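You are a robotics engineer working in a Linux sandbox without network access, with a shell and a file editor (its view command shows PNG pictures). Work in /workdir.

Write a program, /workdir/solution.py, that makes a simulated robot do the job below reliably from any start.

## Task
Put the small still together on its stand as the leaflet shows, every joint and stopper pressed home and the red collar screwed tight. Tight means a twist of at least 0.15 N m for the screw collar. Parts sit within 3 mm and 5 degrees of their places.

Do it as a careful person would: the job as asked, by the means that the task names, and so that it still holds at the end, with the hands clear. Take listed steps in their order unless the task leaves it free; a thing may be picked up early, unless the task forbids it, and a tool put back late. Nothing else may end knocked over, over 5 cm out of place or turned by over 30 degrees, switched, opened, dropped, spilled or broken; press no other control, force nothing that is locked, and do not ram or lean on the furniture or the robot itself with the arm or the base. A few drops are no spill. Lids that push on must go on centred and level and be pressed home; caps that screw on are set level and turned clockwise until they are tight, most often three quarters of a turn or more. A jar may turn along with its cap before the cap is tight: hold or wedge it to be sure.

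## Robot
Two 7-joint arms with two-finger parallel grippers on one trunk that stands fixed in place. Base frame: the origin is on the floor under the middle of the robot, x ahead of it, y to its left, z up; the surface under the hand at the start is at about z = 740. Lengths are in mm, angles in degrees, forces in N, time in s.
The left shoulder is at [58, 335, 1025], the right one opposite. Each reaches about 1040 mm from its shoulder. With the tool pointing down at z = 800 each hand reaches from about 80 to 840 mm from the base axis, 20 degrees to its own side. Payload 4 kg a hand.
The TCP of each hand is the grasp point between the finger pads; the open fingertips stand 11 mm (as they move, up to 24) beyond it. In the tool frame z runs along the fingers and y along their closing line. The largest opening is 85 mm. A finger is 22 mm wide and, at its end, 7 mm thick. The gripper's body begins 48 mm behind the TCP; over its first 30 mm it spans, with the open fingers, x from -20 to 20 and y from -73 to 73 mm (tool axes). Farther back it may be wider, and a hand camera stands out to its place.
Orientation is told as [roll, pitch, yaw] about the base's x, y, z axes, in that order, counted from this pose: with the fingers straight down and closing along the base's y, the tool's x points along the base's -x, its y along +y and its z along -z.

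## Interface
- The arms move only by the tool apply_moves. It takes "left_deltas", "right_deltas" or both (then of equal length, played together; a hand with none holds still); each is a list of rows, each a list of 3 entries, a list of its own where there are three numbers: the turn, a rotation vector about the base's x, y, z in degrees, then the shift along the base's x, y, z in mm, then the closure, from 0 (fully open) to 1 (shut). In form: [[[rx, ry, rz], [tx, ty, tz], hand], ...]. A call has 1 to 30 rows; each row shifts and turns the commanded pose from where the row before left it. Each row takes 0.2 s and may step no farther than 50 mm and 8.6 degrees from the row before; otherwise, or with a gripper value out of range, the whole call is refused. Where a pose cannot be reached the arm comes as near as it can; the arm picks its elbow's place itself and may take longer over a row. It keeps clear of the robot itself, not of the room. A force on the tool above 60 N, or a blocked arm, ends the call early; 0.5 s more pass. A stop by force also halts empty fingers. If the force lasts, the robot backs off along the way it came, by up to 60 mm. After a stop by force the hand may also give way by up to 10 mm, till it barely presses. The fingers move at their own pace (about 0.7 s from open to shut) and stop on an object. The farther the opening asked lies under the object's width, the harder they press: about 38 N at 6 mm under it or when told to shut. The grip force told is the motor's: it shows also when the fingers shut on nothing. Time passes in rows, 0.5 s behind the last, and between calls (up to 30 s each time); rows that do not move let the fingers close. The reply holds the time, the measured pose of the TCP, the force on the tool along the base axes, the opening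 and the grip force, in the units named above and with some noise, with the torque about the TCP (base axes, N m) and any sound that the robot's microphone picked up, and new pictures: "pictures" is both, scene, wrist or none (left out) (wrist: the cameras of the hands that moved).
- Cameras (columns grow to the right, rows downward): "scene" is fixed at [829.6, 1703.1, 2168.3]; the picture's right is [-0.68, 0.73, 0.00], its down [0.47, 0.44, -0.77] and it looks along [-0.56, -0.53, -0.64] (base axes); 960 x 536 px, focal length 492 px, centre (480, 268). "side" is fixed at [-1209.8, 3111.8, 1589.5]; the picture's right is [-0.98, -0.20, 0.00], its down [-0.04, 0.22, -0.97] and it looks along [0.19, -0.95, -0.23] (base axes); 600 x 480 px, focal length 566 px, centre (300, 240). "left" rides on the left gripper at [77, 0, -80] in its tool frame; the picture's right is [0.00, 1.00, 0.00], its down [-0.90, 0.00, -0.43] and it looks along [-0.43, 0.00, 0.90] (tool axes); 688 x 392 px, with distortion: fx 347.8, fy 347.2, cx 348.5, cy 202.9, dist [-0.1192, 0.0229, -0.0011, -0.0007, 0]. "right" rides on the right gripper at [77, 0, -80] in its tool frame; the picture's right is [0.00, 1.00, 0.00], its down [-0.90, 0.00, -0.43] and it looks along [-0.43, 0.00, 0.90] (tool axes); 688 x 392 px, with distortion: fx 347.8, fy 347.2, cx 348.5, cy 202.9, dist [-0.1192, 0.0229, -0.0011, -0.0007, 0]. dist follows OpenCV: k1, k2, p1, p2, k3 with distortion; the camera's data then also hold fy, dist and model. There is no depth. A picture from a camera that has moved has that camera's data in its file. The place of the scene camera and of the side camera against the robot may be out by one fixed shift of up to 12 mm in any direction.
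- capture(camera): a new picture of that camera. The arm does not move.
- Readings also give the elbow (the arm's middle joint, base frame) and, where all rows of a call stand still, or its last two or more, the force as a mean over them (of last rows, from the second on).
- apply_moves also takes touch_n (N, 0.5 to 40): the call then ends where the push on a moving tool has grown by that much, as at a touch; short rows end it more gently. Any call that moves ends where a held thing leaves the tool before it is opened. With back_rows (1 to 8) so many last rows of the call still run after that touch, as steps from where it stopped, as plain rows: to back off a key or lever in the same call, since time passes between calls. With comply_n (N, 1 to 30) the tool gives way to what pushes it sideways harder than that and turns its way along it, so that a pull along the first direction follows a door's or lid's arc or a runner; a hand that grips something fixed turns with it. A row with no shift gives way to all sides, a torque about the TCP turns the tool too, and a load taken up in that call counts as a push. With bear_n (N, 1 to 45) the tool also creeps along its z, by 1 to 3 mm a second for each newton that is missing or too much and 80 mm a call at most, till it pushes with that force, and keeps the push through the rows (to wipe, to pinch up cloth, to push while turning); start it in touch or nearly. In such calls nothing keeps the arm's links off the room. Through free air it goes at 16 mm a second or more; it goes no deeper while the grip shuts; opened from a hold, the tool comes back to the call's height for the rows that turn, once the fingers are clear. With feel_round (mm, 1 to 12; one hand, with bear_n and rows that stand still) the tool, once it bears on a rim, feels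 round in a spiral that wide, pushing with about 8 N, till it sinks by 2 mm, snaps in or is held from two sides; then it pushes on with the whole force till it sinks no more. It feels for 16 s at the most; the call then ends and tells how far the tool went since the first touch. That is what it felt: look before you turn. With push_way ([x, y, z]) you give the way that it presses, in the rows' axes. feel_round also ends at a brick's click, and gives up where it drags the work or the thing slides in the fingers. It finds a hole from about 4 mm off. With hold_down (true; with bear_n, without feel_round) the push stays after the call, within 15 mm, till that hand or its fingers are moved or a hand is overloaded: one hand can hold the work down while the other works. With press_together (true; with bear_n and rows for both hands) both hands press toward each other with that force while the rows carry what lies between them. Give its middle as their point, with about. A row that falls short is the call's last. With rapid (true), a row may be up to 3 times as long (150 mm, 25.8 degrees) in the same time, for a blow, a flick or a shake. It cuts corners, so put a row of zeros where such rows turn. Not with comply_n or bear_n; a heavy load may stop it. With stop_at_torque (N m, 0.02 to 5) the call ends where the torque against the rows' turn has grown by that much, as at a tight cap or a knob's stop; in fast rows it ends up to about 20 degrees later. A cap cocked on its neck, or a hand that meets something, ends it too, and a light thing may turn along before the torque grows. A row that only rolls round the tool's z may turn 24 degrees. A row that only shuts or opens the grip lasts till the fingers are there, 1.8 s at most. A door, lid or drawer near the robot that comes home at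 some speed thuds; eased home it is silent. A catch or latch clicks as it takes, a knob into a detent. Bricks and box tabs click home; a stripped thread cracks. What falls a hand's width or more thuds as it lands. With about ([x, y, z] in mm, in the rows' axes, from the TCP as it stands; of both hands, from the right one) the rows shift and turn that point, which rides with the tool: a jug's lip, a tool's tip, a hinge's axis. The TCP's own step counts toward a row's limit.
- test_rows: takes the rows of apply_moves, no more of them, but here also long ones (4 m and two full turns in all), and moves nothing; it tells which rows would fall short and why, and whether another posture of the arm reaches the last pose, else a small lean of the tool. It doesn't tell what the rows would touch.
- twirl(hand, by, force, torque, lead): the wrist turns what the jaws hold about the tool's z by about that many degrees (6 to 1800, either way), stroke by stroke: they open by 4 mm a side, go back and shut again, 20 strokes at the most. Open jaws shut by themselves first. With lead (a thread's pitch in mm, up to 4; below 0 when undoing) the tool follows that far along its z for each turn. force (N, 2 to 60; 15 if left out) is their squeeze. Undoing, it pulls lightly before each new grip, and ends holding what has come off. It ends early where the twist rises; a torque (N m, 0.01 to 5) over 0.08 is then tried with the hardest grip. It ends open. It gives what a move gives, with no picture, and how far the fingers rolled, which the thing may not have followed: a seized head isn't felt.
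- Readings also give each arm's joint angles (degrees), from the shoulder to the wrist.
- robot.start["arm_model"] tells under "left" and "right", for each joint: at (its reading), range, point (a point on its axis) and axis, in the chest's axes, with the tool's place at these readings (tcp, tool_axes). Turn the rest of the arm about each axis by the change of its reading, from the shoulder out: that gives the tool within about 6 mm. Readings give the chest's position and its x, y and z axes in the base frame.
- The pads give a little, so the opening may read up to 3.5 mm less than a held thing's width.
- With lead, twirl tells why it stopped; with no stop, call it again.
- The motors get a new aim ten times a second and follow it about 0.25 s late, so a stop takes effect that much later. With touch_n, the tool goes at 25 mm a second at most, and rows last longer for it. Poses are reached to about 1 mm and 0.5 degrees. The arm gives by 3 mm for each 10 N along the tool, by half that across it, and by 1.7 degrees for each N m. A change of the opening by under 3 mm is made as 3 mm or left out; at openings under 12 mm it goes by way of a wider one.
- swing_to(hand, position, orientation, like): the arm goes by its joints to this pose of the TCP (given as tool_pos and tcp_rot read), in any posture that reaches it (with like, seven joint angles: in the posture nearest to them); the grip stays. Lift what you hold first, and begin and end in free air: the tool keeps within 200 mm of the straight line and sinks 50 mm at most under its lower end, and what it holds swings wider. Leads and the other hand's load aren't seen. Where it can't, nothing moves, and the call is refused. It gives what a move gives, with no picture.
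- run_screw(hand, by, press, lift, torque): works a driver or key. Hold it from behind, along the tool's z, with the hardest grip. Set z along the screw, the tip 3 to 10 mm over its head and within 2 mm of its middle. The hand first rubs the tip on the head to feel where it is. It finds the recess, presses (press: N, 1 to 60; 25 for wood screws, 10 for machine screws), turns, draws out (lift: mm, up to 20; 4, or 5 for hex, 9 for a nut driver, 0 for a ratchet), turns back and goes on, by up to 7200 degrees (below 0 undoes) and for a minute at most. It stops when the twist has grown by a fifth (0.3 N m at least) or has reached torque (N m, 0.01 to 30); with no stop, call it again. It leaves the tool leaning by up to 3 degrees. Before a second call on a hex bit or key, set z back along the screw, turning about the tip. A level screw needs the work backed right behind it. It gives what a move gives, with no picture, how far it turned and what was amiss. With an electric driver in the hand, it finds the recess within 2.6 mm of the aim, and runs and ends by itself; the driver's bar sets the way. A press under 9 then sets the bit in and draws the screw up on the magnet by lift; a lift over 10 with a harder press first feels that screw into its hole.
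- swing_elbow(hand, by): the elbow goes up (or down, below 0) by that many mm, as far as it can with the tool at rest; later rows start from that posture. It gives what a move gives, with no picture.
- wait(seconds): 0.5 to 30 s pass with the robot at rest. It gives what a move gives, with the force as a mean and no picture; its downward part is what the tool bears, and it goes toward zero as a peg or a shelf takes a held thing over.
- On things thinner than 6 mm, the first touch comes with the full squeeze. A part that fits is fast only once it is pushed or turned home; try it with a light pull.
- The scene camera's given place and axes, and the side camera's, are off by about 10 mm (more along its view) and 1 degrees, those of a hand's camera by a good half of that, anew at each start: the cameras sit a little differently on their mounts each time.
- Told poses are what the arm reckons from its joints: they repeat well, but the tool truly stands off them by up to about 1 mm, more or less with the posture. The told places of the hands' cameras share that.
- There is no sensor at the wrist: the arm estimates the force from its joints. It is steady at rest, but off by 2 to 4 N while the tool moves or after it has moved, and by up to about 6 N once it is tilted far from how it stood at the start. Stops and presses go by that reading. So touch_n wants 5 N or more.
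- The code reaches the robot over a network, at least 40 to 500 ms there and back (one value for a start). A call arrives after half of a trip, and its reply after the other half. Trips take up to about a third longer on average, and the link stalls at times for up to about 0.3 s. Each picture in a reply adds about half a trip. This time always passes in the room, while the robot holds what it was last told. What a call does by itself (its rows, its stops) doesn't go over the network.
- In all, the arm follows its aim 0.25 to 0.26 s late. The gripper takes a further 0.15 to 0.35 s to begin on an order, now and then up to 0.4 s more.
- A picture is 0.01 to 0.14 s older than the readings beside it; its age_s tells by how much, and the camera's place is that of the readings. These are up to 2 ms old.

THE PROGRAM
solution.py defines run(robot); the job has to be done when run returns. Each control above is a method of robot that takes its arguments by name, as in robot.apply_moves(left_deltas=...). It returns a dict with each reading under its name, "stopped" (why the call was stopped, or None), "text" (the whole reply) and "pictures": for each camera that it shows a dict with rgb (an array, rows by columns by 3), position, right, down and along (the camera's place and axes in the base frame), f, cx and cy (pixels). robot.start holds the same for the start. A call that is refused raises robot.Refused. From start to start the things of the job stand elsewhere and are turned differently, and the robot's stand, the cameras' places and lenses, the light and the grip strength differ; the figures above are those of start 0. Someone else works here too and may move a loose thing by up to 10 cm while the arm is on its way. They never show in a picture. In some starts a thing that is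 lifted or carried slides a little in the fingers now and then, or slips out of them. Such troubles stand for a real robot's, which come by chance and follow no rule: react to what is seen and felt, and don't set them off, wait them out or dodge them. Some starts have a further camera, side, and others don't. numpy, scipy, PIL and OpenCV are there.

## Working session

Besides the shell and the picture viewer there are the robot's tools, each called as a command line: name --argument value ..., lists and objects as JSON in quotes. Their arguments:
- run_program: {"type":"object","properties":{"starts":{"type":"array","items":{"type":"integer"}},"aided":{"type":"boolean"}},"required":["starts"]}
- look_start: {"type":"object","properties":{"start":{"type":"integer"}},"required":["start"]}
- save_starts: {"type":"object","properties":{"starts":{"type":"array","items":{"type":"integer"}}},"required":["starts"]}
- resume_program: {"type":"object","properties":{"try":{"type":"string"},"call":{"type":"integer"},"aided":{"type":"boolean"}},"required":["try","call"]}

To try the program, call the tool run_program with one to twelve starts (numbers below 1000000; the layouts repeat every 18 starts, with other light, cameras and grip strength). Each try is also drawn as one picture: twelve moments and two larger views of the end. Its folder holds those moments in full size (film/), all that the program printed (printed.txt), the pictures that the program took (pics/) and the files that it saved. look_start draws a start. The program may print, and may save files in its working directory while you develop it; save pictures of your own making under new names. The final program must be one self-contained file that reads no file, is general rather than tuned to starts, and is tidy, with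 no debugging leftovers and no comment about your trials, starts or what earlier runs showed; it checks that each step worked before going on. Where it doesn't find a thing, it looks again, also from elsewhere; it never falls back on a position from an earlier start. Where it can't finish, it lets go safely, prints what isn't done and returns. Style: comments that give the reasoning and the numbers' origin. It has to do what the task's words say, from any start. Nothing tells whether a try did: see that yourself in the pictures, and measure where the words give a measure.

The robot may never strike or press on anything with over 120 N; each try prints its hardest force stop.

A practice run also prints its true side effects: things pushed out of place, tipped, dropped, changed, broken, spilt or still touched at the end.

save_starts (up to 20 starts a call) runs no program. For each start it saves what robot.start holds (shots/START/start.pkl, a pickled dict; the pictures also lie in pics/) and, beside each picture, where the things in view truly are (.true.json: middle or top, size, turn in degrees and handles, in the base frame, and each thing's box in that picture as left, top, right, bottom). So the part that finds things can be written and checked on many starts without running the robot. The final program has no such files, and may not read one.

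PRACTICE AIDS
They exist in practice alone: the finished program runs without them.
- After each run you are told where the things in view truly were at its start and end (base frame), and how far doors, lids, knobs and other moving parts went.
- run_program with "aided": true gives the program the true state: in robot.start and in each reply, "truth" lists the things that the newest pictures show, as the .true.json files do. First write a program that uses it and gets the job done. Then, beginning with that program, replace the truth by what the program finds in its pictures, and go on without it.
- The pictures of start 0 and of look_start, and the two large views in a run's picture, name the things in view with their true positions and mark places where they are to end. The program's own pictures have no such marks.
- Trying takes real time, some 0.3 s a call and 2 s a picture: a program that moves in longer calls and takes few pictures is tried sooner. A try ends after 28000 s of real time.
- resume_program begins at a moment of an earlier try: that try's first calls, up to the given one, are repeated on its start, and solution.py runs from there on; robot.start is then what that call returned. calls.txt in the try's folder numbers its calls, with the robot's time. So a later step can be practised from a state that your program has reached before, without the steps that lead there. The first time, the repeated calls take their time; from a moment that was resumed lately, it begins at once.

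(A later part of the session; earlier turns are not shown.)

```bash
cd /workdir && cat src/b_kin.py src/f_motion.py
```

```text
# ---------------------------------------------------------------- arm kinematics

TOOL_DOWN = np.diag([-1.0, 1.0, -1.0])  # the tool's axes where roll, pitch and yaw read zero


def told_pose(reply, side):
    R = Rotation.from_euler("xyz", reply[side + "_tcp_rot"], degrees=True).as_matrix()
    return pose(R @ TOOL_DOWN, reply[side + "_tool_pos"])


def told_angles(T):
    """Roll, pitch and yaw of a tool pose, in a way that also holds at a pitch of 90 degrees."""
    R = T[:3, :3] @ TOOL_DOWN
    yaw = heading(R[:, 0])
    R = turn(-yaw * Z) @ R
    return [float(angle) for angle in (*np.degrees(np.arctan2([-R[1, 2], -R[2, 0]], [R[1, 1], R[0, 0]])), yaw)]


def axis_turn(axis, angle):
    K = np.cross(np.eye(3), axis)
    a = np.radians(angle)[..., None, None]
    return np.eye(3) + np.sin(a) * K + (1 - np.cos(a)) * (K @ K)


class Kinematics:
    """One arm as robot.start tells it, turned back to where all joints read zero (straight up)."""

    def __init__(self, start, side):
        model = start["arm_model"][side]
        self.low, self.high = np.array(model["range"], float).T
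        T = pose(np.array(start["chest axes"]).T, start["chest position"])
        self.points, self.axes = np.zeros((7, 3)), np.zeros((7, 3))
        for j, (point, axis, at) in enumerate(zip(model["point"], unit(model["axis"]), model["at"])):
            self.points[j], self.axes[j] = carry(T, [point])[0], T[:3, :3] @ axis
            R = turn(-at * axis)
            T = T @ pose(R, point - R @ point)
        self.tool = T @ pose(frame(model["tool_axes"][2], model["tool_axes"][0]), model["tcp"])
        self.shoulder = np.append(self.points[0, :2], self.points[1, 2])
        self.upper, self.fore, self.wrist = np.diff([*self.points[[1, 3, 5], 2], self.tool[2, 3]])
        self.signs = np.sign(self.axes.sum(1))

    def forward(self, q):
        """Tool poses, and a point on and the direction of every joint's axis."""
        R, t, points, axes = np.eye(3), np.zeros(q.shape[:-1] + (3,)), [], []
        for j in range(7):
            points.append(t + R @ self.points[j])
            R = R @ axis_turn(self.axes[j], q[..., j])
            t = points[-1] - R @ self.points[j]
            axes.append(R @ self.axes[j])
        return pose(R, t) @ self.tool, np.stack(points, -2), np.stack(axes, -2)

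    def follow(self, q, T, rounds=4):
        """Joint angles near q that reach T (damped Newton steps), and whether they do."""
        for i in range(rounds + 1):
            now, points, axes = self.forward(q)
            # Turns count at a lever of 300 mm, about the hand's length.
            miss = np.concatenate([T[..., :3, 3] - now[..., :3, 3],
                                   300 * np.radians(turn_of(T[..., :3, :3] @ np.swapaxes(now[..., :3, :3], -1, -2)))], -1)
            if i == rounds:
                return q, (np.linalg.norm(miss, axis=-1) < 1.0) & (self.slack(q) > 0)
            J = np.concatenate([np.cross(axes, now[..., None, :3, 3] - points), 300 * axes], -1)
            step = J @ np.linalg.solve(np.swapaxes(J, -1, -2) @ J + 16 * np.eye(6), miss[..., None])
            q = q + np.degrees(step[..., 0])

    def slack(self, q):
        """How far the nearest joint is from its end; a nearly straight elbow counts as an end."""
        return np.minimum(np.minimum(q - self.low, self.high - q).min(-1), q[..., 3] - 10)

    def postures(self, T, swivel, flip):
        """Closed-form joint angles with the elbow turned by swivel from its highest place and the wrist
        bent to the side flip (+1 or -1). Offsets of up to 12 mm in the arm are left to follow()."""
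        to_wrist = T[..., :3, 3] - self.wrist * T[..., :3, 2] - self.shoulder
        d = np.linalg.norm(to_wrist, axis=-1, keepdims=True)
        u = to_wrist / d
        along = (self.upper ** 2 - self.fore ** 2 + d ** 2) / (2 * d)
        out = np.sqrt(np.maximum(self.upper ** 2 - along ** 2, 1.0))
        up = unit(Z - u * u[..., 2:])
        s = np.radians(swivel)[..., None]
        elbow = along * u + out * (np.cos(s) * up + np.sin(s) * np.cross(u, up))
        R3 = frame(elbow, to_wrist - elbow)
        bend = angle_between(elbow, to_wrist - elbow)
        R7 = np.swapaxes(R3 @ axis_turn(Y, bend), -1, -2) @ T[..., :3, :3] @ self.tool[:3, :3].T

        def zyz(R, side):
            return [np.degrees(np.arctan2(side * R[..., 1, 2], side * R[..., 0, 2])),
                    side * np.degrees(np.arccos(np.clip(R[..., 2, 2], -1, 1))),
                    np.degrees(np.arctan2(side * R[..., 2, 1], -side * R[..., 2, 0]))]
        q = np.stack(np.broadcast_arrays(*zyz(R3, 1), bend, *zyz(R7, flip)), -1) * self.signs
        return q, (d[..., 0] < self.upper + self.fore) & (self.slack(q) > 0)



# ---------------------------------------------------------------- moving

class Trouble(Exception):
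    """A step didn't work out; the text says how."""


class NoWay(Trouble):
    """No free way was found; the arm stands in free air."""


def hand_balls(*gaps):
    """The hand at these openings as balls (x, y, z, radius) in the tool frame; the fingertips' corners are sharp."""
    balls = []
    for gap, s in itertools.product(gaps, (1, -1)):
        tip, y = fingertip(gap), gap / 2
        balls += [(x, s * (y + 3.75), tip - z, 3.75) for x in (-7.3, 0, 7.3) for z in (3.75, 11, 18, 26, 34)]
        balls += [(x, s * (y + out), tip - 0.3, 0.3) for x in (-10.7, 0, 10.7) for out in (0.3, 6.8)]
        balls += [(x, s * (y + 9.5), tip - z, 4.5) for x in (-4, 4) for z in (10, 18, 26, 34)]
        balls += [(x, s * (y + out), tip - z, 9) for x in (-11, 0, 11) for out, z in ((9.2, 46), (23, 52))]
        balls += [(x, s * (y + 20 + (85 - gap) * k), tip - z, 12) for x in (-8, 8) for k, z in ((0.1, 68), (0.2, 88))]
    balls += [(x, y, -76, 11) for x in (-9, 9) for y in (-18, 0, 18)]
    balls += [(0, 0, -z, r) for z, r in ((108, 42), (135, 42), (170, 42), (210, 44), (250, 48))]
    # The camera on its stalk, and the housing that stands out behind it.
    balls += [(80, -10, -95, 20), (80, 10, -95, 20), (53, 0, -110, 13), *((52, y, -150, 24) for y in (-28, 0, 28))]
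    return np.array(balls)


def part_balls(name):
    """A part as a row of balls inside each of its pieces and small ones round both rims of it."""
    balls = []
    for r in PARTS[name].rods:
        length, R = np.linalg.norm(r.b - r.a), frame(r.b - r.a, [0.8, 0.6, 0.01])
        size, around = min(max(r.ra, r.rb), length / 2), level(np.linspace(0, 360, 3 + int(r.rb / 2.5), endpoint=False)) @ R.T
        balls += [(*p, size) for p in np.linspace(r.a + size * R[:, 2], r.b - size * R[:, 2], int(np.ceil(length / 15)))]
        balls += [(*p, 1.0) for p in (*(r.a + (r.ra - 1) * around), *(r.b + (r.rb - 1) * around))]
    return np.array(balls)


def room_for(balls, T, solids, far=40.0):
    """The least distance to the solids of the balls, carried by each of the poses."""
    T, best = np.asarray(T), [[]]
    for some in np.array_split(T.reshape(-1, 4, 4), 1 + T.size * len(balls) // 1_000_000):
        best.append((solids.distance(carry(some, balls[:, :3]), far + 50) - balls[:, 3]).min(-1))
    return np.minimum(np.concatenate(best), far).reshape(T.shape[:-2])


def between(T0, T1, share):
    """Poses at these shares of the straight way from T0 to T1."""
    share = np.asarray(share, float)[..., None]
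    return pose(turn(share * turn_of(T1[:3, :3] @ T0[:3, :3].T)) @ T0[:3, :3], T0[:3, 3] + share * (T1[:3, 3] - T0[:3, 3]))


class Arm:
    """One arm with its hand and camera. All poses here are true ones: told poses plus the eye's shift."""
    SWIVELS = np.array([0, 20, -20, 45, -45, 70, -70.0])
    STIFFNESS = 1.6  # N for each mm that the aim lies beyond a touch, as measured on the bench

    def __init__(self, robot, side):
        self.robot, self.side, self.sign = robot, side, 1 if side == "left" else -1
        self.kin, self.eye, self.other = Kinematics(robot.start, side), Eye(), None
        self.closure, self.lag, self.random = 0.0, np.zeros(3), np.random.default_rng(0)
        self.holds, self.grip = None, None  # a part's name and its pose in the tool
        self.claim = Solids()  # the room that its next moves need
        self.heard, self.unloaded = 0, 0.0  # the snaps in its replies; the upward force read before a touch
        self.note(robot.start)

    def note(self, reply):
        self.told, self.q = told_pose(reply, self.side), np.array(reply[self.side + "_joint angles"], float)
        self.gap, self.force = reply[self.side + "_finger_gap"], np.array(reply[self.side + "_wrist_force"])

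    def call(self, control, **arguments):
        """Runs one of the robot's controls, listens for joints that snap home and watches over what both hands hold."""
        try:
            reply = getattr(self.robot, control)(**arguments)
        except self.robot.Refused as refusal:
            raise NoWay(f"{control} was refused: {refusal}") from None
        self.heard += sum(line.count("snap") for line in reply["text"].splitlines() if line.startswith("heard"))
        if control == "capture":
            return reply
        self.note(reply)
        self.other.note(reply)
        for arm in (self, self.other):
            # Fingers that get to the opening asked of them hold nothing.
            if arm.holds and arm.gap < OPEN * (1 - arm.closure) + 0.6:
                name, arm.holds = arm.holds, None
                raise Trouble(f"the {name} slipped out of the fingers")
        # A thing also "leaves the tool" where it only slides, or where both fingertips had pressed on it.
        if reply["stopped"] and control != "twirl" and not any(why in reply["stopped"] for why in ("was asked", "left the tool")):
            raise Trouble(f"the {self.side} arm was {reply['stopped']}")
        return reply

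    @property
    def snaps(self):
        return self.heard + self.other.heard

    @property
    def T(self):
        return shifted(self.told, self.eye.shift + self.lag)

    def view(self):
        view = View(self.call("capture", camera=self.side)["pictures"][self.side], self.eye, self.gap)
        # The told places of tool and camera differ by one shift, which is averaged here.
        self.lag += 0.3 * (view.told[:3, 3] - self.told[:3, 3] - self.lag)
        return view

    def rows(self, rows, **options):
        """Plays rows of a turn and a shift each; tells whether they ended at a touch."""
        rows = [[[float(v) for v in rotation], [float(v) for v in shift], float(self.closure)] for rotation, shift in rows]
        return bool(self.call("apply_moves", **{self.side + "_deltas": rows}, **options)["stopped"])

    def move(self, T, step=20.0, touch=None):
        """Goes straight to T in rows of at most that many mm, or till the push on the tool has grown by
        touch N. Tells whether it stopped short; after a touch the arm lets up."""
        rotation, shift = turn_of(T[:3, :3] @ self.T[:3, :3].T), T[:3, 3] - self.T[:3, 3]
        # A turn of one degree moves the ends of a held part by up to 1.5 mm.
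        count = int(max(1, np.ceil(np.linalg.norm(shift) / step), np.ceil(np.linalg.norm(rotation) / min(6, step / 1.5))))
        return any(self.rows([(rotation / count, shift / count)] * min(30, count - done), **{"touch_n": touch} if touch else {})
                   for done in range(0, count, 30))

    def settle(self, T):
        """Goes to T and makes up for what the arm falls short."""
        for _ in range(3):
            self.move(T, step=8)
            if np.linalg.norm(T[:3, 3] - self.T[:3, 3]) < 0.25:
                break
        self.unloaded = self.force[2]

    def press(self, force, give, step=3.0):
        """From a touch, pushes down till something snaps home, that force is met or the tool has sunk by
        give, and lets up again."""
        top, snaps, pushed = self.T[2, 3], self.snaps, 0.0
        while self.snaps == snaps and self.force[2] - self.unloaded < force and top - self.T[2, 3] < give and pushed < give + force:
            more = np.clip((force + 1 - self.force[2] + self.unloaded) / self.STIFFNESS, 1, step)
            self.rows([(NONE, -more * Z), (NONE, NONE), (NONE, NONE)])
            pushed += more
        # First the arm's own give is taken back, then that of the glassware.
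        self.rows([(NONE, (pushed - top + self.T[2, 3] - 0.5) / 3 * Z)] * 3)
        for _ in range(3):
            if self.force[2] - self.unloaded > 4:
                self.rows([(NONE, min(2, (self.force[2] - self.unloaded - 1) / self.STIFFNESS) * Z), (NONE, NONE)])

    def set_gap(self, gap):
        self.closure = float(np.clip(1 - gap / OPEN, 0, 1))
        self.rows([(NONE, NONE)])

    def swing(self, q, T=None, piece=60):
        """Goes by the joints to q, in pieces short enough for swing_to to keep to that line."""
        q0, count = self.q, int(np.ceil(np.abs(q - self.q).max() / piece + 1e-6))
        for i in range(1, count + 1):
            like = q0 + (q - q0) * i / count
            goal = shifted(T, -self.eye.shift - self.lag) if T is not None and i == count else self.kin.forward(like)[0]
            try:
                aim = dict(hand=self.side, position=goal[:3, 3].tolist(), orientation=told_angles(goal), like=like.tolist())
                if self.call("swing_to", **aim)["stopped"]:
                    self.call("swing_to", **aim)
            except NoWay:
                if piece < 20:
                    raise
                return self.swing(q, T, piece / 4)

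    def solids(self, *without, q=None):
        """The arm as it stands, or as it would in the posture q."""
        T, joints, _ = self.kin.forward(self.q if q is None else q)
        T, joints = self.T if q is None else T, joints[[1, 3, 5]]
        links = [Solids.cylinder(a - 50 * unit(b - a), b + 50 * unit(b - a), 55) for a, b in zip(joints, joints[1:])]
        held = [PARTS[self.holds].solids.at(T @ self.grip)] if self.holds not in (None, *without) else []
        camera = Solids.union([Solids.box((35, -22, -118), (97, 22, -78)), Solids.box((30, -44, -170), (72, 44, -130))])
        return Solids.union([*links, hand_solids(self.gap).at(T), camera.at(T), *held])

    def sweep(self, q, way):
        """All that the arm takes up as it goes through these poses from the posture q."""
        return Solids.union(self.solids(q=(q := self.kin.follow(q, T)[0])) for T in way)

    def balls(self):
        """The hand and what it holds."""
        if not self.holds:
            return hand_balls(self.gap)
        held = part_balls(self.holds)
        return np.concatenate([hand_balls(self.gap), np.c_[carry(self.grip, held[:, :3]), held[:, 3]]])

    def link_room(self, q, solids):
        """The least distance of upper arm and forearm to the solids, and of the hand to the arm's own foot."""
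        T, points, _ = self.kin.forward(q)
        share = np.linspace(0.25, 1, 4)[:, None]
        links = np.concatenate([points[..., [i], :] + share * (points[..., [i + 2], :] - points[..., [i], :]) for i in (1, 3)], -2)
        foot = Solids.cylinder(self.kin.shoulder - 300 * Z, self.kin.shoulder + 80 * Z, 70)
        own = foot.distance(carry(T, [(0, 0, z) for z in (0, -100, -200, -300)])).min(-1) - 60
        return np.minimum(solids.distance(links, 160).min(-1) - 55, own)

    def rooms(self, q, solids):
        """For each posture, the distance to the solids of each ball and last of the links, up to 40 mm."""
        balls = self.balls()
        each = solids.distance(carry(self.kin.forward(q)[0], balls[:, :3]), 90) - balls[:, 3]
        return np.minimum(np.concatenate([each, self.link_room(q, solids)[..., None] - 10], -1), 40)

    def room(self, q, solids):
        return self.rooms(q, solids).min(-1)

    def strain(self, T):
        """A quick guess at the cost that reach() would find for each pose."""
        swivel, flip = (a.ravel() for a in np.meshgrid(self.SWIVELS, (1, -1)))
        q, ok = self.kin.postures(T[..., None, :, :], swivel, flip)
        return np.where(ok & (self.kin.slack(q) > 9), np.abs(swivel) / 30 + self.awkward(q), np.inf).min(-1)

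    def awkward(self, q):
        # Near a joint's end the arm would swing its elbow out by itself; a straight wrist spins.
        return np.maximum(0, 30 - self.kin.slack(q)) / 6 + np.maximum(0, 25 - np.abs(q[..., 5])) / 5

    def reach(self, ways, solids):
        """For each way (n x k poses, gone through by straight moves) the best posture at its first pose,
        and that posture's cost, which is infinite where there is none."""
        swivel, flip = (a.ravel() for a in np.meshgrid(self.SWIVELS, (1, -1)))
        q, ok = self.kin.postures(ways[:, :1], swivel, flip)
        way, kind = np.nonzero(ok)
        cost, now = np.abs(swivel[kind]) / 30, q[way, kind]
        first = now = self.kin.follow(now, ways[way, 0])[0] if len(way) else now
        for k in range(ways.shape[1] if len(way) else 0):
            now, fine = self.kin.follow(now, ways[way, k])
            slack, room = self.kin.slack(now), self.link_room(now, solids)
            hard = self.awkward(now) + np.maximum(0, 70 - room) / 20
            cost = cost + np.where(fine & (slack > 9) & (room > 30), hard / ways.shape[1], np.inf)
        costs = np.full(ok.shape, np.inf)
        costs[way, kind], q[way, kind] = cost, first
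        best = np.arange(len(q)), np.argmin(costs + np.abs(q - self.q).sum(-1) / 400, 1)
        return q[best], costs[best]

    def path(self, goal, solids):
        """Postures that lead to the goal by straight lines in the joints, clear of the solids."""
        ends = np.array([self.q, goal])
        spare = self.rooms(ends, solids) - 2

        def free(a, b):
            q = np.linspace(a, b, 2 + int(np.abs(b - a).max() / 1.5))
            # Each ball keeps 25 mm, but less near an end where it has less itself.
            away = np.maximum(0, np.abs(q[:, None] - ends).max(-1, keepdims=True) - 4)
            need = np.minimum(25, (spare + 0.8 * away).min(1))
            return np.all(self.rooms(q[::6], solids) >= need[::6]) and np.all(self.rooms(q, solids) >= need)
        if free(*ends):
            return [goal]
        # A tree grows from either end, mostly toward postures with the hand raised, till the two meet.
        random, trees = self.random, [[(q, None)] for q in ends]
        for attempt in range(400):
            tree, other = trees[attempt % 2], trees[1 - attempt % 2]
            aim = ends[0] + random.uniform(-0.1, 1.1) * (ends[1] - ends[0]) + random.normal(0, 8 + attempt / 8, 7)
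            aim = np.clip(aim - [0, random.uniform(0, 25), 0, 0, 0, 0, 0], self.kin.low + 10, self.kin.high - 10)
            near = min(tree, key=lambda node: np.linalg.norm(node[0] - aim))
            aim = near[0] + (aim - near[0]) * min(1, random.uniform(15, 70) / np.abs(aim - near[0]).max())
            if self.kin.slack(aim) > 5 and free(near[0], aim):
                tree.append((aim, near))
                meet = min(other, key=lambda node: np.linalg.norm(node[0] - aim))
                if free(aim, meet[0]):
                    break
        else:
            raise NoWay(f"no free way for the {self.side} arm")

        def trail(node):
            return [node[0], *trail(node[1])] if node else []
        steps = trail(tree[-1])[::-1] + trail(meet)
        steps, short = steps if tree is trees[0] else steps[::-1], []
        while len(steps) > 1:
            steps = steps[next(i for i in range(len(steps) - 1, 0, -1) if i == 1 or free(steps[0], steps[i])):]
            short.append(steps[0])
        return short

    def back_off(self, solids):
        """Draws the hand back along its fingers till it is clear, as far as the arm reaches."""
        way = self.T @ pose(p=-np.outer(np.arange(20, 121, 10.0), Z))
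        q, reached = self.kin.follow(np.tile(self.q, (len(way), 1)), way, 6)
        way = way[:max(1, np.cumprod(reached & (self.kin.slack(q) > 6)).sum())]
        T = way[np.argmax(room_for(self.balls(), way, solids, 28))]
        if self.move(T, step=8):
            self.move(T, step=8)
        self.claim = Solids()

    def travel(self, q, T, solids):
        """Goes to the pose T in the posture q; where room is short there, it comes down from above."""
        over, reached = self.kin.follow(q, shifted(T, 35 * Z))
        roomier = reached and self.room(over, solids) - 5 > self.room(q, solids) < 25
        for step in self.path(over, solids) if roomier else self.path(q, solids)[:-1]:
            self.swing(step)
        self.swing(q, T)
```

```bash
cd /workdir && cat src/g_plan.py; for f in tools/survey.py tools/common.py tools/fake.py tools/mk.py tools/ed.py tools/show.py tools/crop.py tmp/dbg.py; do echo "=== $f"; cat $f; done
```

```text
# ---------------------------------------------------------------- choosing grasps
# Costs have no unit: 1 is about as bad as a tool that leans by 60 degrees, or 8 mm less room than one would like.

BACK = 50.0  # how far a hand starts behind its grasp, and lifts a part before it carries it
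HOVER = 14.0  # a part is lined up this far above the mouth that it goes into


@dataclass
class Grasps:
    """Tool poses in a part's frame, with the width held, the opening on the way there and a cost."""
    T: np.ndarray
    width: np.ndarray
    opening: np.ndarray
    cost: np.ndarray

    def __getitem__(self, which):
        return Grasps(self.T[which], self.width[which], self.opening[which], self.cost[which])

    def by_size(self):
        for width, opening in set(zip(self.width, self.opening)):
            yield width, opening, np.flatnonzero((self.width == width) & (self.opening == opening))


@dataclass
class Move:
    """A way to take a part from where it is to the pose goal."""
    arm: Arm
    grasp: Grasps
    goal: np.ndarray
    cost: float


def distinct(T):
    """The different ones among the poses, and which of these each pose is."""
    keys = np.round(T[..., :3, :].reshape(-1, 12) + 0.003, 2) @ np.sqrt(np.arange(2.5, 14))
    _, first, which = np.unique(keys, return_index=True, return_inverse=True)
    return T.reshape(-1, 4, 4)[first], which.reshape(T.shape[:-2])


def across(length, width):
    """Grasps that close along y on a handle that runs up the z axis, and their costs. Each slants against
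    the handle, which at some place crosses the pads' middle line at some depth behind their tips."""
    tip = fingertip(width)
    slant, place, depth, flip = (a.ravel() for a in np.meshgrid(
        np.radians(np.arange(0, 181, 15)), np.arange(length + 6, -7, -max(3.0, length / 9)), (1, 4, 8, 12, 17), (1, -1)))
    z = -np.stack([np.sin(slant), 0 * slant, np.cos(slant)], -1)
    G = distinct(pose(frame(z, np.cross(np.outer(flip, Y), z)), np.outer(place, Z) - (tip - depth)[:, None] * z))[0]
    x, _, behind = np.moveaxis(carry(inverse(G), np.outer(np.arange(0.25, length, 0.5), Z)) - tip * Z, -1, 0)
    touch = (np.abs(x) < 10.5) & (behind < -0.5) & (behind > -36)
    line = 0.5 * touch.sum(1)
    # A long line of touch in the pads' outer half holds best.
    off = np.hypot(*(np.sum(touch * v, 1) / (2 * line + 1e-9) for v in (x, behind + 11)))
    holds = line > min(3.9, 0.42 * length)
    return G[holds], (np.maximum(0, 16 - line) / 8 + off / 15)[holds]


def grasps(name, T):
    """All grasps of a part at T that come from above and close within 30 degrees of level."""
    shape, handles, found = PARTS[name], [], []
    for r in (shape.rods[k] for k in HANDLES[name]):
        up = T[2, :3] if angle_between(T[2, :3], r.b - r.a) % 172 > 8 else X
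        handles.append((pose(frame(r.b - r.a, up), r.a) @ spin(np.arange(0, 360, 15.0)), np.linalg.norm(r.b - r.a),
                        r.ra + r.rb, 1.5 * (r.ra != r.rb or r.b[0] == 45)))
    if name in ENDS:
        low, high, radius = ENDS[name]
        up = unit(T[2, :3] * (1, 1, 0) + 1e-6 * X)
        handles.append((pose(frame(up, np.cross(Z, up)), (low + high) / 2 * Z - radius * up) @ spin(np.array([0, 180.0])),
                        2 * radius, high - low, 1.0))
    for frames, length, width, dislike in handles:
        G, cost = across(length, width)
        G = frames[:, None] @ G
        lever = np.linalg.norm(carry(G, [(0, 0, fingertip(width) - 11)])[..., 0, :] - shape.middle, axis=-1)
        roll, down = np.abs(T[2] @ G)[..., 1], -(T[2] @ G)[..., 2]
        able, cost = (roll < 0.53) & (down > -0.1), cost + dislike + lever / 80 + 2 * roll
        # The fingers come 6 mm off either side, or where there is no room for that, 3 mm.
        found += [(G[able], np.full(able.sum(), width), np.full(able.sum(), width + spare), cost[able] + extra)
                  for spare, extra in ((12, 0.0), (6, 1.5))]
    return Grasps(*(np.concatenate(column) for column in zip(*found)))


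def tilt_cost(tool_z):
    return (np.degrees(np.arccos(np.clip(-tool_z, -1, 1))) / 60) ** 2


def pick_way(T):
    """The tool's poses on the way to the grasp T and up from it."""
    return np.array([*(T @ pose(p=-back * Z) for back in (BACK, 30, 15, 6, 0)), *(shifted(T, up * Z) for up in (10, 25, BACK))])


def place_way(T, rise):
    """The tool's poses on the way down to T from that much higher, and back out from there."""
    return np.array([*(shifted(T, up * Z) for up in np.linspace(rise, 0, 6)), *(T @ pose(p=-back * Z) for back in (6, 15, 25))])


class Planner:
    """Finds out how a part can be moved among the other things."""

    def __init__(self, name, arms, bench, things, shunned):
        self.name, self.arms, self.bench, self.things, self.shunned = name, arms, bench, things, shunned

    def costs(self, grasps, places):
        """For each arm, grasp and pose of the part, what it costs to have the hand there."""
        costs = np.full((len(self.arms), len(grasps.T), len(places)), np.inf)
        for width, opening, some in grasps.by_size():
            T, which = distinct(places @ grasps.T[some, None])
            balls, cost = hand_balls(width, opening), np.full((len(self.arms), len(T)), np.inf)
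            able = np.flatnonzero(room_for(balls, T, self.bench, 5) > 1.0)
            room = room_for(balls, T[able], self.things, 12)
            able, room = able[room > 0.8], room[room > 0.8]
            # An arm that reaches over to the other side crowds the other arm.
            cost[:, able] = [arm.strain(T[able]) + np.maximum(0, -arm.sign * T[able, 1, 3]) / 250 for arm in self.arms]
            cost[:, able] += (12 - room) / 8 + tilt_cost(T[able, 2, 2])
            # A hand that lies nearly flat on the table leaves its body too little room.
            cost += 8 * ((T[:, 2, 2] > -0.45) & (T[:, 2, 3] < TABLE + 45))
            for bad in self.shunned:
                cost += 3 * (np.abs((T - bad) * (60, 60, 60, 1)).max((1, 2)) < 20)
            costs[:, some] = cost[:, which]
        return costs

    def batches(self, T, goals):
        """The grasps that the hand can make on the part itself, the most promising first, each batch
        with the least that a move by one of them can cost."""
        every = grasps(self.name, T)
        ups = np.unique(np.round(goals[:, 2, :3], 2), axis=0)
        least = every.cost + tilt_cost(every.T[:, :3, 2] @ T[2, :3]) + tilt_cost(every.T[:, :3, 2] @ ups.T).min(1)
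        for batch in np.split(np.argsort(least), 300 * 2 ** np.arange(8)):
            some = every[batch]
            able = np.zeros(len(batch), bool)
            for width, opening, i in some.by_size():
                i = i[room_for(hand_balls(width), T @ some.T[i], self.bench, 5) > 1.0]
                able[i] = room_for(hand_balls(width + 1.5, opening), some.T[i], PARTS[self.name].solids, 5) > 0
            if able.any():
                yield some[able], least[batch[0]]

    def guess(self, starts, goals, worst=9.0):
        """For each of several starts that differ by place and heading alone, about what a move from there costs."""
        best = np.full(len(starts), np.inf)
        for some, least in self.batches(starts[0], goals):
            if least + 1 > min(worst, np.median(best), best.min() + 2):
                break
            costs = some.cost + self.costs(some, goals).min(2)
            few = np.argsort(costs.min(0))[:200]
            best = np.minimum(best, (costs[:, few, None] + self.costs(some[few], starts)).min((0, 1)))
        return best

    def move(self, T, goals, rise, dislike=0.0, worst=16.0):
        """The cheapest Move from T to one of the goals, coming down from rise above it, or None.
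        With no rise, the part is only held."""
        best = Move(None, None, None, worst)
        # The less a part is turned, the shorter is its way through the air.
        dislike = dislike + np.linalg.norm(turn_of(goals[:, :3, :3] @ T[:3, :3].T), axis=1) / 300
        for some, least in self.batches(T, goals):
            if least + 1 + np.min(dislike) > best.cost:
                break
            first = some.cost + self.costs(some, T[None])[..., 0]
            able = (first < best.cost).any(0)
            costs = first[:, able, None] + self.costs(some[able], goals) + dislike
            for _ in range(40):
                if costs.min(initial=np.inf) > best.cost:
                    break
                best = min(best, self.try_cheapest(costs, some[able], T, goals, rise), key=lambda move: move.cost)
        return best if best.arm else None

    def by_way_of(self, T, places, dislike, goals, rise, worst):
        """The cheapest Move to one of these places from which another leads on to the goals, or None.
        Its cost is that of both."""
        onward, sure = self.guess(places, goals), np.zeros(len(places), bool)
        for _ in range(8):
            move = self.move(T, places, HOVER, dislike + onward, worst)
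            if not move:
                return None
            k = np.argmin(np.abs(places - move.goal).sum((1, 2)))
            if sure[k]:
                return move
            then = self.move(move.goal, goals, rise)
            sure[k], extra = True, then.cost - onward[k] if then else np.inf
            if extra < 1:
                return move
            # Places with the same heading are most likely as much worse than they seemed.
            alike = np.abs(places - move.goal)[:, :3, :3].max((1, 2)) < 0.01
            onward += np.where(alike & ~sure, min(extra, 6), 0)
            onward[k] += extra
        return None

    def try_cheapest(self, costs, some, T, goals, rise):
        """Goes through the whole ways of the cheapest entry in costs, and takes it out."""
        a, g, k = np.unravel_index(np.argmin(costs), costs.shape)
        move, grasp = Move(self.arms[a], some[g], goals[k], costs[a, g, k]), some.T[g]
        world = Solids.union([self.bench, self.things])
        for at, way, empty, others in ((T, pick_way(T @ grasp)[:None if rise else 5], slice(5), T[None]),
                                       (goals[k], place_way(goals[k] @ grasp, rise), slice(6, None), goals)):
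            clear = min(room_for(hand_balls(some.opening[g]), way[empty], Solids.union([world, PARTS[self.name].solids.at(at)])).min(),
                        room_for(hand_balls(some.width[g]), way, world).min()) > 0.5
            extra = max(0, move.arm.reach(way[None], world)[1][0] - move.arm.strain(at @ grasp)) if clear else np.inf
            move.cost += extra
            if extra > 0.5:
                # What is wrong with this pose is most likely wrong with those right beside it, too.
                apart = np.abs((others @ some.T[:, None] - at @ grasp) * (60, 60, 60, 1)).max((-1, -2))
                costs[a] += np.where(apart < (12 if clear else 2), extra, 0)
        costs[a, g, k] = np.inf
        return move
=== tools/survey.py
"survey.py run...: get_to_know on saved views"
import sys;sys.path.insert(0,'/workdir/tools')
from common import *
import re,build
def replay(d):
    fs=sorted(glob.glob(d+'/v*.pkl'));V=[load_view(f,{}) for f in fs[:20]]
    V=V[:8]+[v for v in V[8:] if not v.d['places']];eyes={k:Eye() for k in SIDES};TR={}
    for v in V: v.eye=eyes[v.d['side']];v.grey=v.eye.grey;TR.update(v.d['truth'])
    class A:
        def __init__(s,k): s.v=iter(V[4*k:4*k+4])
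        def set_gap(s,g): pass
        def view(s): return next(s.v)
    b=Bench.__new__(Bench);b.places={};b.fitted=[];b.arms=[A(0),A(1)];b.park=lambda a:None;b.survey=lambda:V[8:];b.weak=[]
    b.inspect=lambda n:b.weak.append(n)
    b.get_to_know();return b,V[8:],TR
if __name__=='__main__':
  for d in sys.argv[1:]:
    t=time.time()
    try: b,V,TR=replay(d)
    except Trouble as e: print(d,e);continue
    E={n:carry(b.places[n],[PARTS[n].middle])[0]-TR[TRUE[n]]['centre'] for n in PARTS if n in b.places and TRUE[n] in TR};e=np.array(list(E.values()))
    print(d[5:],b.places['stand'][:3,3].round(1),'med',np.median(e,0).round(1),'bad',{n:(E[n].round().tolist(),round(float(b.fits(n,V)),2)) for n in E if np.linalg.norm(E[n])>3.5},'missing',b.missing() or '','weak',{n:round(float(b.fits(n,V)),2) for n in b.weak},'%ds'%(time.time()-t),flush=True)
    pickle.dump(b.places,open('tmp/pl_%s.pkl'%d.split('start')[1],'wb'))
=== tools/common.py
import os
os.environ['OPENBLAS_NUM_THREADS']='1';os.environ['OMP_NUM_THREADS']='1'
import sys,pickle,glob,time
sys.path.insert(0,'/workdir/tools')
import build
globals().update({k:v for k,v in vars(build.load(os.environ.get('UPTO','z'))).items() if not k.startswith('__')})
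from montage import montage
np.set_printoptions(precision=2,suppress=True,linewidth=190)
LOGS={int(f.split('start')[1].split('/')[0]):f for f in glob.glob('/workdir/runs/00[56]*/log.pkl')}
def overlay(view,items,scale=2,reach=2,box=None,gain=1.0):
    im=np.clip(cv2.resize(view.rgb[...,::-1],None,fx=scale,fy=scale,interpolation=cv2.INTER_CUBIC)*gain,0,255).astype(np.uint8)
    for shape,T in items:
        e=find_edges(shape,T[None],view,reach)
        uv=view.project(e.points[0])[0];a=e.agreement(1.5)[0]
        for p,s,w in zip(uv,e.shows[0],a):
            if s: cv2.circle(im,tuple(np.round(((p+0.5)*scale-0.5)*16).astype(int)),16,(0,255,0) if w>0.5 else (0,0,255),-1,cv2.LINE_AA,4)
    if box is not None:
        c,half,size=box;uv,_,px=view.project(np.array(c,float));h=half/px*scale;uv=(uv+0.5)*scale-0.5;s=size/(2*h)
        im=cv2.warpAffine(im,np.array([[s,0,size/2-s*uv[0]],[0,s,size/2-s*uv[1]]]),(size,size),flags=cv2.INTER_LINEAR)
    return im
def bench(c=(570,0)): return Solids.box((c[0]-320,c[1]-603,700),(c[0]+440,c[1]+600,738))
TRUE={"heating block":"heating block","cork mat":"cork mat","flask":"boiling flask","cooling block":"cooling block","column":"fractionating column","receiver":"graduated receiver","gauze":"copper gauze roll","adaptor":"vent adaptor","sleeve":"lagging sleeve","condenser":"coil condenser","drying tube":"drying tube","bridge":"still bridge","plug":"vent plug","bush":"sealing bush","stopper":"joint stopper","collar":"screw collar","thermometer":"stem thermometer"}
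def truth_of(s):
    import json
    T={}
    for f in glob.glob(f'/workdir/shots/{s}/pics/*.true.json'):
        for t in json.load(open(f))['things']: T[t['name']]=t
    if s in LOGS: T.update(pickle.load(open(LOGS[s],'rb'))[1])
    return T
def load_run(s):
    log,TR=pickle.load(open(LOGS[s],'rb'));eyes={k:Eye() for k in SIDES};E,P=pickle.load(open('/workdir/tmp/fix.pkl','rb'))[s]
    for k,(m,sh) in zip(SIDES,E): eyes[k].mount,eyes[k].shift=m,sh+[0,0,0.7]
    V=[View(e['pic'],eyes[e['side']],e['gap']) for e in log]
    for v,e in zip(V,log): v.tag=e['tag']
    return V,truth_of(s)
def load_view(f,eyes={}):
    d=pickle.load(open(f,'rb'));v=View.__new__(View);e=eyes.setdefault((os.path.dirname(f),d['side']),Eye());e.mount,e.shift=d['mount'],d['shift']
    v.rgb,v.lens,v.told,v.gap,v.eye,v.grey,v.d=cv2.imdecode(d['jpg'],1),d['lens'],d['told'],d['gap'],e,d.get('grey',e.grey),d;v.other_arm=Solids();return v
def views_of(run,*calls):
    run=glob.glob('/workdir/runs/'+run+'*')[0] if not os.path.isdir('/workdir/runs/'+run) else '/workdir/runs/'+run
    fs=sorted(glob.glob(run+'/v*.pkl'));num=np.array([int(f[-8:-4]) for f in fs])
    out=[]
    for c in calls:
        c,n=c if isinstance(c,tuple) else (c,1)
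        out+=[load_view(f) for f in np.array(fs)[num<=c][-n:]]
    return out
=== tools/fake.py
"A robot without physics or pictures, to catch errors in the planning and bookkeeping."
import sys;sys.path.insert(0,'/workdir/tools')
import os
os.environ['OPENBLAS_NUM_THREADS']='1'
import build,pickle,time,numpy as np,re
np.set_printoptions(precision=1,suppress=True,linewidth=200)
L=build.load('x');globals().update({k:v for k,v in vars(L).items() if k[0]!='_'})
VERBOSE='-v' in sys.argv
def say(*a):
    if VERBOSE or not str(a[0]).startswith('  ') or 'cornered' in str(a[0]): print(' '.join('%.1f'%x if isinstance(x,(float,np.floating)) else str(x) for x in a if x is not None),flush=True)
L.say=say;L.off=lambda *a:None
class Fake:
    class Refused(Exception): pass
    def __init__(s,n):
        s.start=pickle.load(open(f'/workdir/shots/{n}/start.pkl','rb'));s.r=dict(s.start);s.kin={k:Kinematics(s.start,k) for k in SIDES};s.t=0;s.calls=0;s.pics=0;s.job=None;s.width={k:0 for k in SIDES}
        for k in SIDES: s.put(k,np.array(s.r[k+'_joint angles']))
    def put(s,k,q):
        T=s.kin[k].forward(q)[0];s.r.update({k+'_joint angles':q,k+'_tool_pos':T[:3,3],k+'_tcp_rot':told_angles(T),'stopped':None,'text':''});s.calls+=1;return dict(s.r)
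    def swing_to(s,hand,position,orientation,like):
        T=pose(Rotation.from_euler('xyz',orientation,degrees=True).as_matrix()@TOOL_DOWN,position);q=s.kin[hand].follow(np.array(like),T)[0]
        s.t+=1.2+np.abs(q-s.r[hand+'_joint angles']).max()/28;return s.put(hand,q)
    def apply_moves(s,left_deltas=None,right_deltas=None,**o):
        k='left' if left_deltas else 'right';q=np.array(s.r[k+'_joint angles']);T=s.kin[k].forward(q)[0];assert len(left_deltas or right_deltas)<=30
        for r,t,c in left_deltas or right_deltas:
            assert np.linalg.norm(t)<=50 and np.linalg.norm(r)<=8.6
            T=pose(turn(r)@T[:3,:3],T[:3,3]+t);q,ok=s.kin[k].follow(q,T);s.t+=0.2
            if not ok: print('!! row falls short',k,q)
        g=85*(1-c)
        if g>s.width[k]+1 and s.job.arms[k=='right'].holds is None and s.r[k+'_finger_gap']==s.width[k]: s.width[k]=0
        s.r[k+'_finger_gap']=max(g,s.width[k]);s.t+=0.7;return s.put(k,q)
    def twirl(s,hand,**k): return {**s.put(hand,np.array(s.r[hand+'_joint angles'])),'stopped':'twist','fingers rolled':3,'strokes':1}
def poses_of(n):
    return dict(pickle.load(open('/workdir/tmp/poses2.pkl','rb'))[n])
def play(n):
    r=Fake(n);j=r.job=Job(r);F=poses_of(n)
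    j.places={k:(at_rest(k,T,F['stand'][2,3]) if k in PARTS else T) for k,T in F.items() if T is not None};j.room=room_round(F['stand'][:3,3])
    def view(a): r.pics+=1;return type('V',(),{'eye':a.eye})
    Arm.view=view;L.best_fit=lambda shape,T,*a,**k:(T,0.8);Arm.press=lambda a,*x:setattr(a,"heard",a.heard+1)
    lower=Job.lower
    def l2(arm,T,*a,**k):
        h=lower(j,arm,T,*a,**k)
        if h<0: arm.move(T);h=0
        return h
    j.lower=l2;j.get_to_know=lambda:None;j.inspect=lambda name:None
    pick=Job.pick
    def p2(s,name,move):
        move.arm.set_gap(move.grasp.opening);r.width[move.arm.side]=move.grasp.width
        try: pick(s,name,move)
        except Trouble: r.width[move.arm.side]=0;raise
    hs=Job.hold_still
    def h2(arm,point):
        try: hs(j,arm,point)
        except Trouble as e:
            if 'get hold' not in str(e): raise
    j.hold_still=h2
    j.pick=lambda name,move:p2(j,name,move)
    return r,j
if __name__=='__main__':
  for n in [int(a) for a in sys.argv[1:] if a[0]!='-']:
    r,j=play(n);t0=time.time();print('== layout',n);j.prepare()
    for st in STEPS:
        try: j.do(st)
        except Trouble as e:
            print('!!',st.name,repr(e));j.places[st.name]=j.seat(st);j.fitted.append(st.name)
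            for a in j.arms: a.holds=None;r.width[a.side]=0
    print('robot %.0f s, %d calls, %d pics, cpu %.0f'%(r.t,r.calls,r.pics,time.time()-t0))
=== tools/mk.py
"mk.py [extra files] [state.pkl ...]"
import sys,os,base64,zlib;sys.path.insert(0,'/workdir/tools')
import build
R={}
for f in sys.argv[1:]:
    if f.endswith('.pkl'):
        n=int(f[-8:-4]);t=[float(l.split()[1]) for l in open(os.path.dirname(f)+'/calls.txt') if l.split()[0]==str(n)][0]
        R[t]=base64.b64encode(zlib.compress(open(f,'rb').read()))
src=build.source('z')+''.join(open(f).read() for f in sys.argv[1:] if f.endswith('.py'))+('RESUME=%r\n'%R if R else '')
compile(src,'solution.py','exec');open('/workdir/solution.py','w').write(src)
=== tools/ed.py
def edit(f,*pairs):
    f='/workdir/'+f;s=open(f).read()
    for a,b in zip(pairs[::2],pairs[1::2]):
        if isinstance(a,tuple):
            i=s.index(a[0]);j=s.index(a[1],i+1) if a[1] else len(s);s=s[:i]+b+s[j:]
        else:
            assert s.count(a)==1,(f,s.count(a),a);s=s.replace(a,b)
    open(f,'w').write(s)
=== tools/show.py
"show.py run call[:n] ... [-o] : pictures taken last before these calls; -o overlays what was believed"
import sys;sys.path.insert(0,'/workdir/tools')
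from common import *
a=[x for x in sys.argv[2:] if x[0]!='-'];V=views_of(sys.argv[1],*[tuple(map(int,x.split(':'))) if ':' in x else int(x) for x in a]);ims=[]
for v in V:
    it=[(PARTS[n],T) for n,T in v.d['places'].items() if n in PARTS]+[(PARTS[h],T@g) for T,q,gap,h,g in v.d['arms'] if h]
    ims.append(overlay(v,it if '-o' in sys.argv else [],1))
montage(ims,'/workdir/tmp/m.png',min(3,len(ims)) if len(ims)!=4 else 2)
=== tools/crop.py
"crop.py run x,y,z half call[:n] ... [-o]: enlarged crops round a point"
import sys;sys.path.insert(0,'/workdir/tools')
from common import *
p=np.array([[float(v) for v in sys.argv[2].split(',')]]);half=float(sys.argv[3])
a=[x for x in sys.argv[4:] if x[0]!='-'];V=views_of(sys.argv[1],*[tuple(map(int,x.split(':'))) if ':' in x else int(x) for x in a]);ims=[]
for v in V:
    it=[(PARTS[n],T) for n,T in v.d['places'].items() if n in PARTS]+[(PARTS[h],T@g) for T,q,gap,h,g in v.d['arms'] if h]
    k=4;im=overlay(v,it if '-o' in sys.argv else [],k)
    uv=v.project(np.concatenate([p,p+[0,0,10]]));uv=uv[0] if isinstance(uv,tuple) else uv
    d=np.linalg.norm(v.camera[:3,3]-p[0]);s=400/(2*half*347/d*k);u=(uv[0,:2]+0.5)*k-0.5;up=uv[1,:2]-uv[0,:2]
    M=cv2.getRotationMatrix2D((float(u[0]),float(u[1])),float(np.degrees(np.arctan2(up[0],-up[1]))),s);M[:,2]+=200-u
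    ims.append(cv2.warpAffine(im,M,(400,400),flags=cv2.INTER_CUBIC))
montage(ims,'/workdir/tmp/m.png',min(4,len(ims)))
=== tmp/dbg.py

import pickle,time,re,base64,zlib
TRUE={"heating block":"heating block","cork mat":"cork mat","flask":"boiling flask","cooling block":"cooling block","column":"fractionating column","receiver":"graduated receiver","gauze":"copper gauze roll","adaptor":"vent adaptor","sleeve":"lagging sleeve","condenser":"coil condenser","drying tube":"drying tube","bridge":"still bridge","plug":"vent plug","bush":"sealing bush","stopper":"joint stopper","collar":"screw collar","thermometer":"stem thermometer"}
TRUTH={};CALLS=[0];JOB=[];START={};CLOCK=[0];FINE=False
np.set_printoptions(precision=1,suppress=True,linewidth=200)
def say(*a):
    t=' '.join('%.2f'%x if isinstance(x,(float,np.floating)) else re.sub(r'\s+',' ',str(x)).replace('[ ','[').replace('-0. ','0 ').replace('. ',' ').replace('.]',']') for x in a if x is not None)
    with open('say.txt','a') as f: f.write('%d %s%s\n'%(CALLS[0],t,'' if t[0]==' ' else ' @%d'%CLOCK[0]))
def off(name,T):
    t=TRUTH.get(TRUE.get(name))
    if t: return 'err%s t%s'%(carry(T,[PARTS[name].middle])[0]-t['centre'],t.get('tilt'))
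class Spy:
    def __init__(s,r): s.r=r;s.start={**START,**r.start};s.Refused=r.Refused
    def __getattr__(s,n):
        def f(**k):
            try: r=getattr(s.r,n)(**k)
            except s.r.Refused as e: say('  refused',n,str(e));raise
            CALLS[0]+=1;CLOCK[0]=r.get('clock',CLOCK[0])
            tr=r.get('truth') or []
            for t in (tr['things'] if isinstance(tr,dict) else tr): TRUTH[t['name']]=t
            odd=[l for l in r['text'].split('\n') if l and not re.match(r'(left|right)[_ ]|clock|chest|taken|stops so far|stopped in row \d+ \(\w+ hand\): the force on the tool changed by as',l)]
            if odd and n!='capture' and n!='twirl': say('  note',' | '.join(odd)[:200])
            with open('text.txt','a') as f: f.write('#%d %s %s\n%s\n'%(CALLS[0],n,{a:b for a,b in k.items() if 'deltas' not in a and a not in('position','orientation','like')},r['text']))
            return r
        return f
_view=Arm.view
def view(self):
    v=_view(self)
    if JOB:
        j=JOB[0];v.call=CALLS[0]
        pickle.dump(dict(side=self.side,lens=v.lens,told=v.told,gap=v.gap,grey=self.eye.grey,mount=self.eye.mount,shift=self.eye.shift,places=dict(j.places),fitted=list(j.fitted),truth=dict(TRUTH),jpg=cv2.imencode('.jpg',v.rgb,[1,96,cv2.IMWRITE_JPEG_SAMPLING_FACTOR,cv2.IMWRITE_JPEG_SAMPLING_FACTOR_444])[1],
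            arms=[(a.T,a.q,a.gap,a.holds,a.grip) for a in j.arms]),open('v%04d.pkl'%CALLS[0],'wb'))
    return v
Arm.view=view
_press=Arm.press
def press(self,force,give,step=3.0):
    out,z0,rows=[],self.T[2,3],self.rows
    def logged(*a,**k):
        r=rows(*a,**k);out.append('%.1f:%.0f'%(self.T[2,3]-z0,self.force[2]));side.append(self.force[:2]);return r
    self.rows,side=logged,[]
    try: return _press(self,force,give,1.5 if FINE else step)
    finally: del self.rows;say('  press',' '.join(out),side[-2] if len(side)>1 else None)
Arm.press=press
def wrap_log(name):
    f=getattr(Job,name)
    def g(self,*a,**k):
        before=dict(self.places);r=f(self,*a,**k)
        ch=[n for n in PARTS if (n in before)!=(n in self.places) or n in before and np.abs(before[n]-self.places[n]).max()>0.01]
        def bad(n):
            t=TRUTH.get(TRUE[n]);return not t or np.linalg.norm(carry(self.places[n],[PARTS[n].middle])[0]-t['centre'])>3.5
        if len(ch)>8: ch=[n for n in ch if n not in self.places or TRUTH and bad(n)]
        say(name,[x for x in a if isinstance(x,str)],'; '.join('%s %s'%(n,'%s t%d %s'%(carry(self.places[n],[PARTS[n].middle])[0].round(),angle_between(self.places[n][:3,2],Z),off(n,self.places[n]) or '') if n in self.places else 'gone') for n in ch),'missing',sorted(self.missing()));return r
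    setattr(Job,name,g)
wrap_log('take_stock');wrap_log('inspect')
_advance=Job.advance
def advance(self,step):
    if not any(a.holds for a in self.arms):
        pickle.dump(dict(start={k:v for k,v in START.items() if k!='pictures' and k!='truth'},places=self.places,fitted=self.fitted,arms=[(a.eye.mount,a.eye.shift,a.eye.grey,a.lag,a.closure) for a in self.arms],calls=CALLS[0]),open('s%04d.pkl'%CALLS[0],'wb'))
    return _advance(self,step)
Job.advance=advance
_init=Job.__init__
def init(self,robot): _init(self,robot);JOB.append(self)
Job.__init__=init
_run=run
def run(robot):
    import traceback
    if 'RESUME' in globals():
        S=pickle.loads(zlib.decompress(base64.b64decode(RESUME[min(RESUME,key=lambda t:abs(t-robot.start['clock']))])));START.update(S['start']);CALLS[0]=S['calls']
        K=Kinematics.__init__;Kinematics.__init__=lambda s,start,side:K(s,S['start'],side)
        def prepare(self):
            self.places,self.fitted=S['places'],S['fitted'];self.room=room_round(self.places['stand'][:3,3]);self.unfound=self.missing();self.home=set(self.fitted)
            for a,x in zip(self.arms,S['arms']): a.eye.mount,a.eye.shift,a.eye.grey,a.lag,a.closure=x
            for a in self.arms: a.set_gap(OPEN*(1-a.closure))
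            if 'patch' in globals(): patch(self)
        Job.prepare=prepare;_do=Job.do;Job.do=lambda s,step:None if step.name in s.home else _do(s,step)
    else: START.update(robot.start)
    try: _run(Spy(robot))
    except Exception: say(traceback.format_exc()[-700:]);print(traceback.format_exc()[-300:])
    print('cpu',round(time.process_time()),'calls',CALLS[0],'fitted',len(JOB[0].fitted))
```

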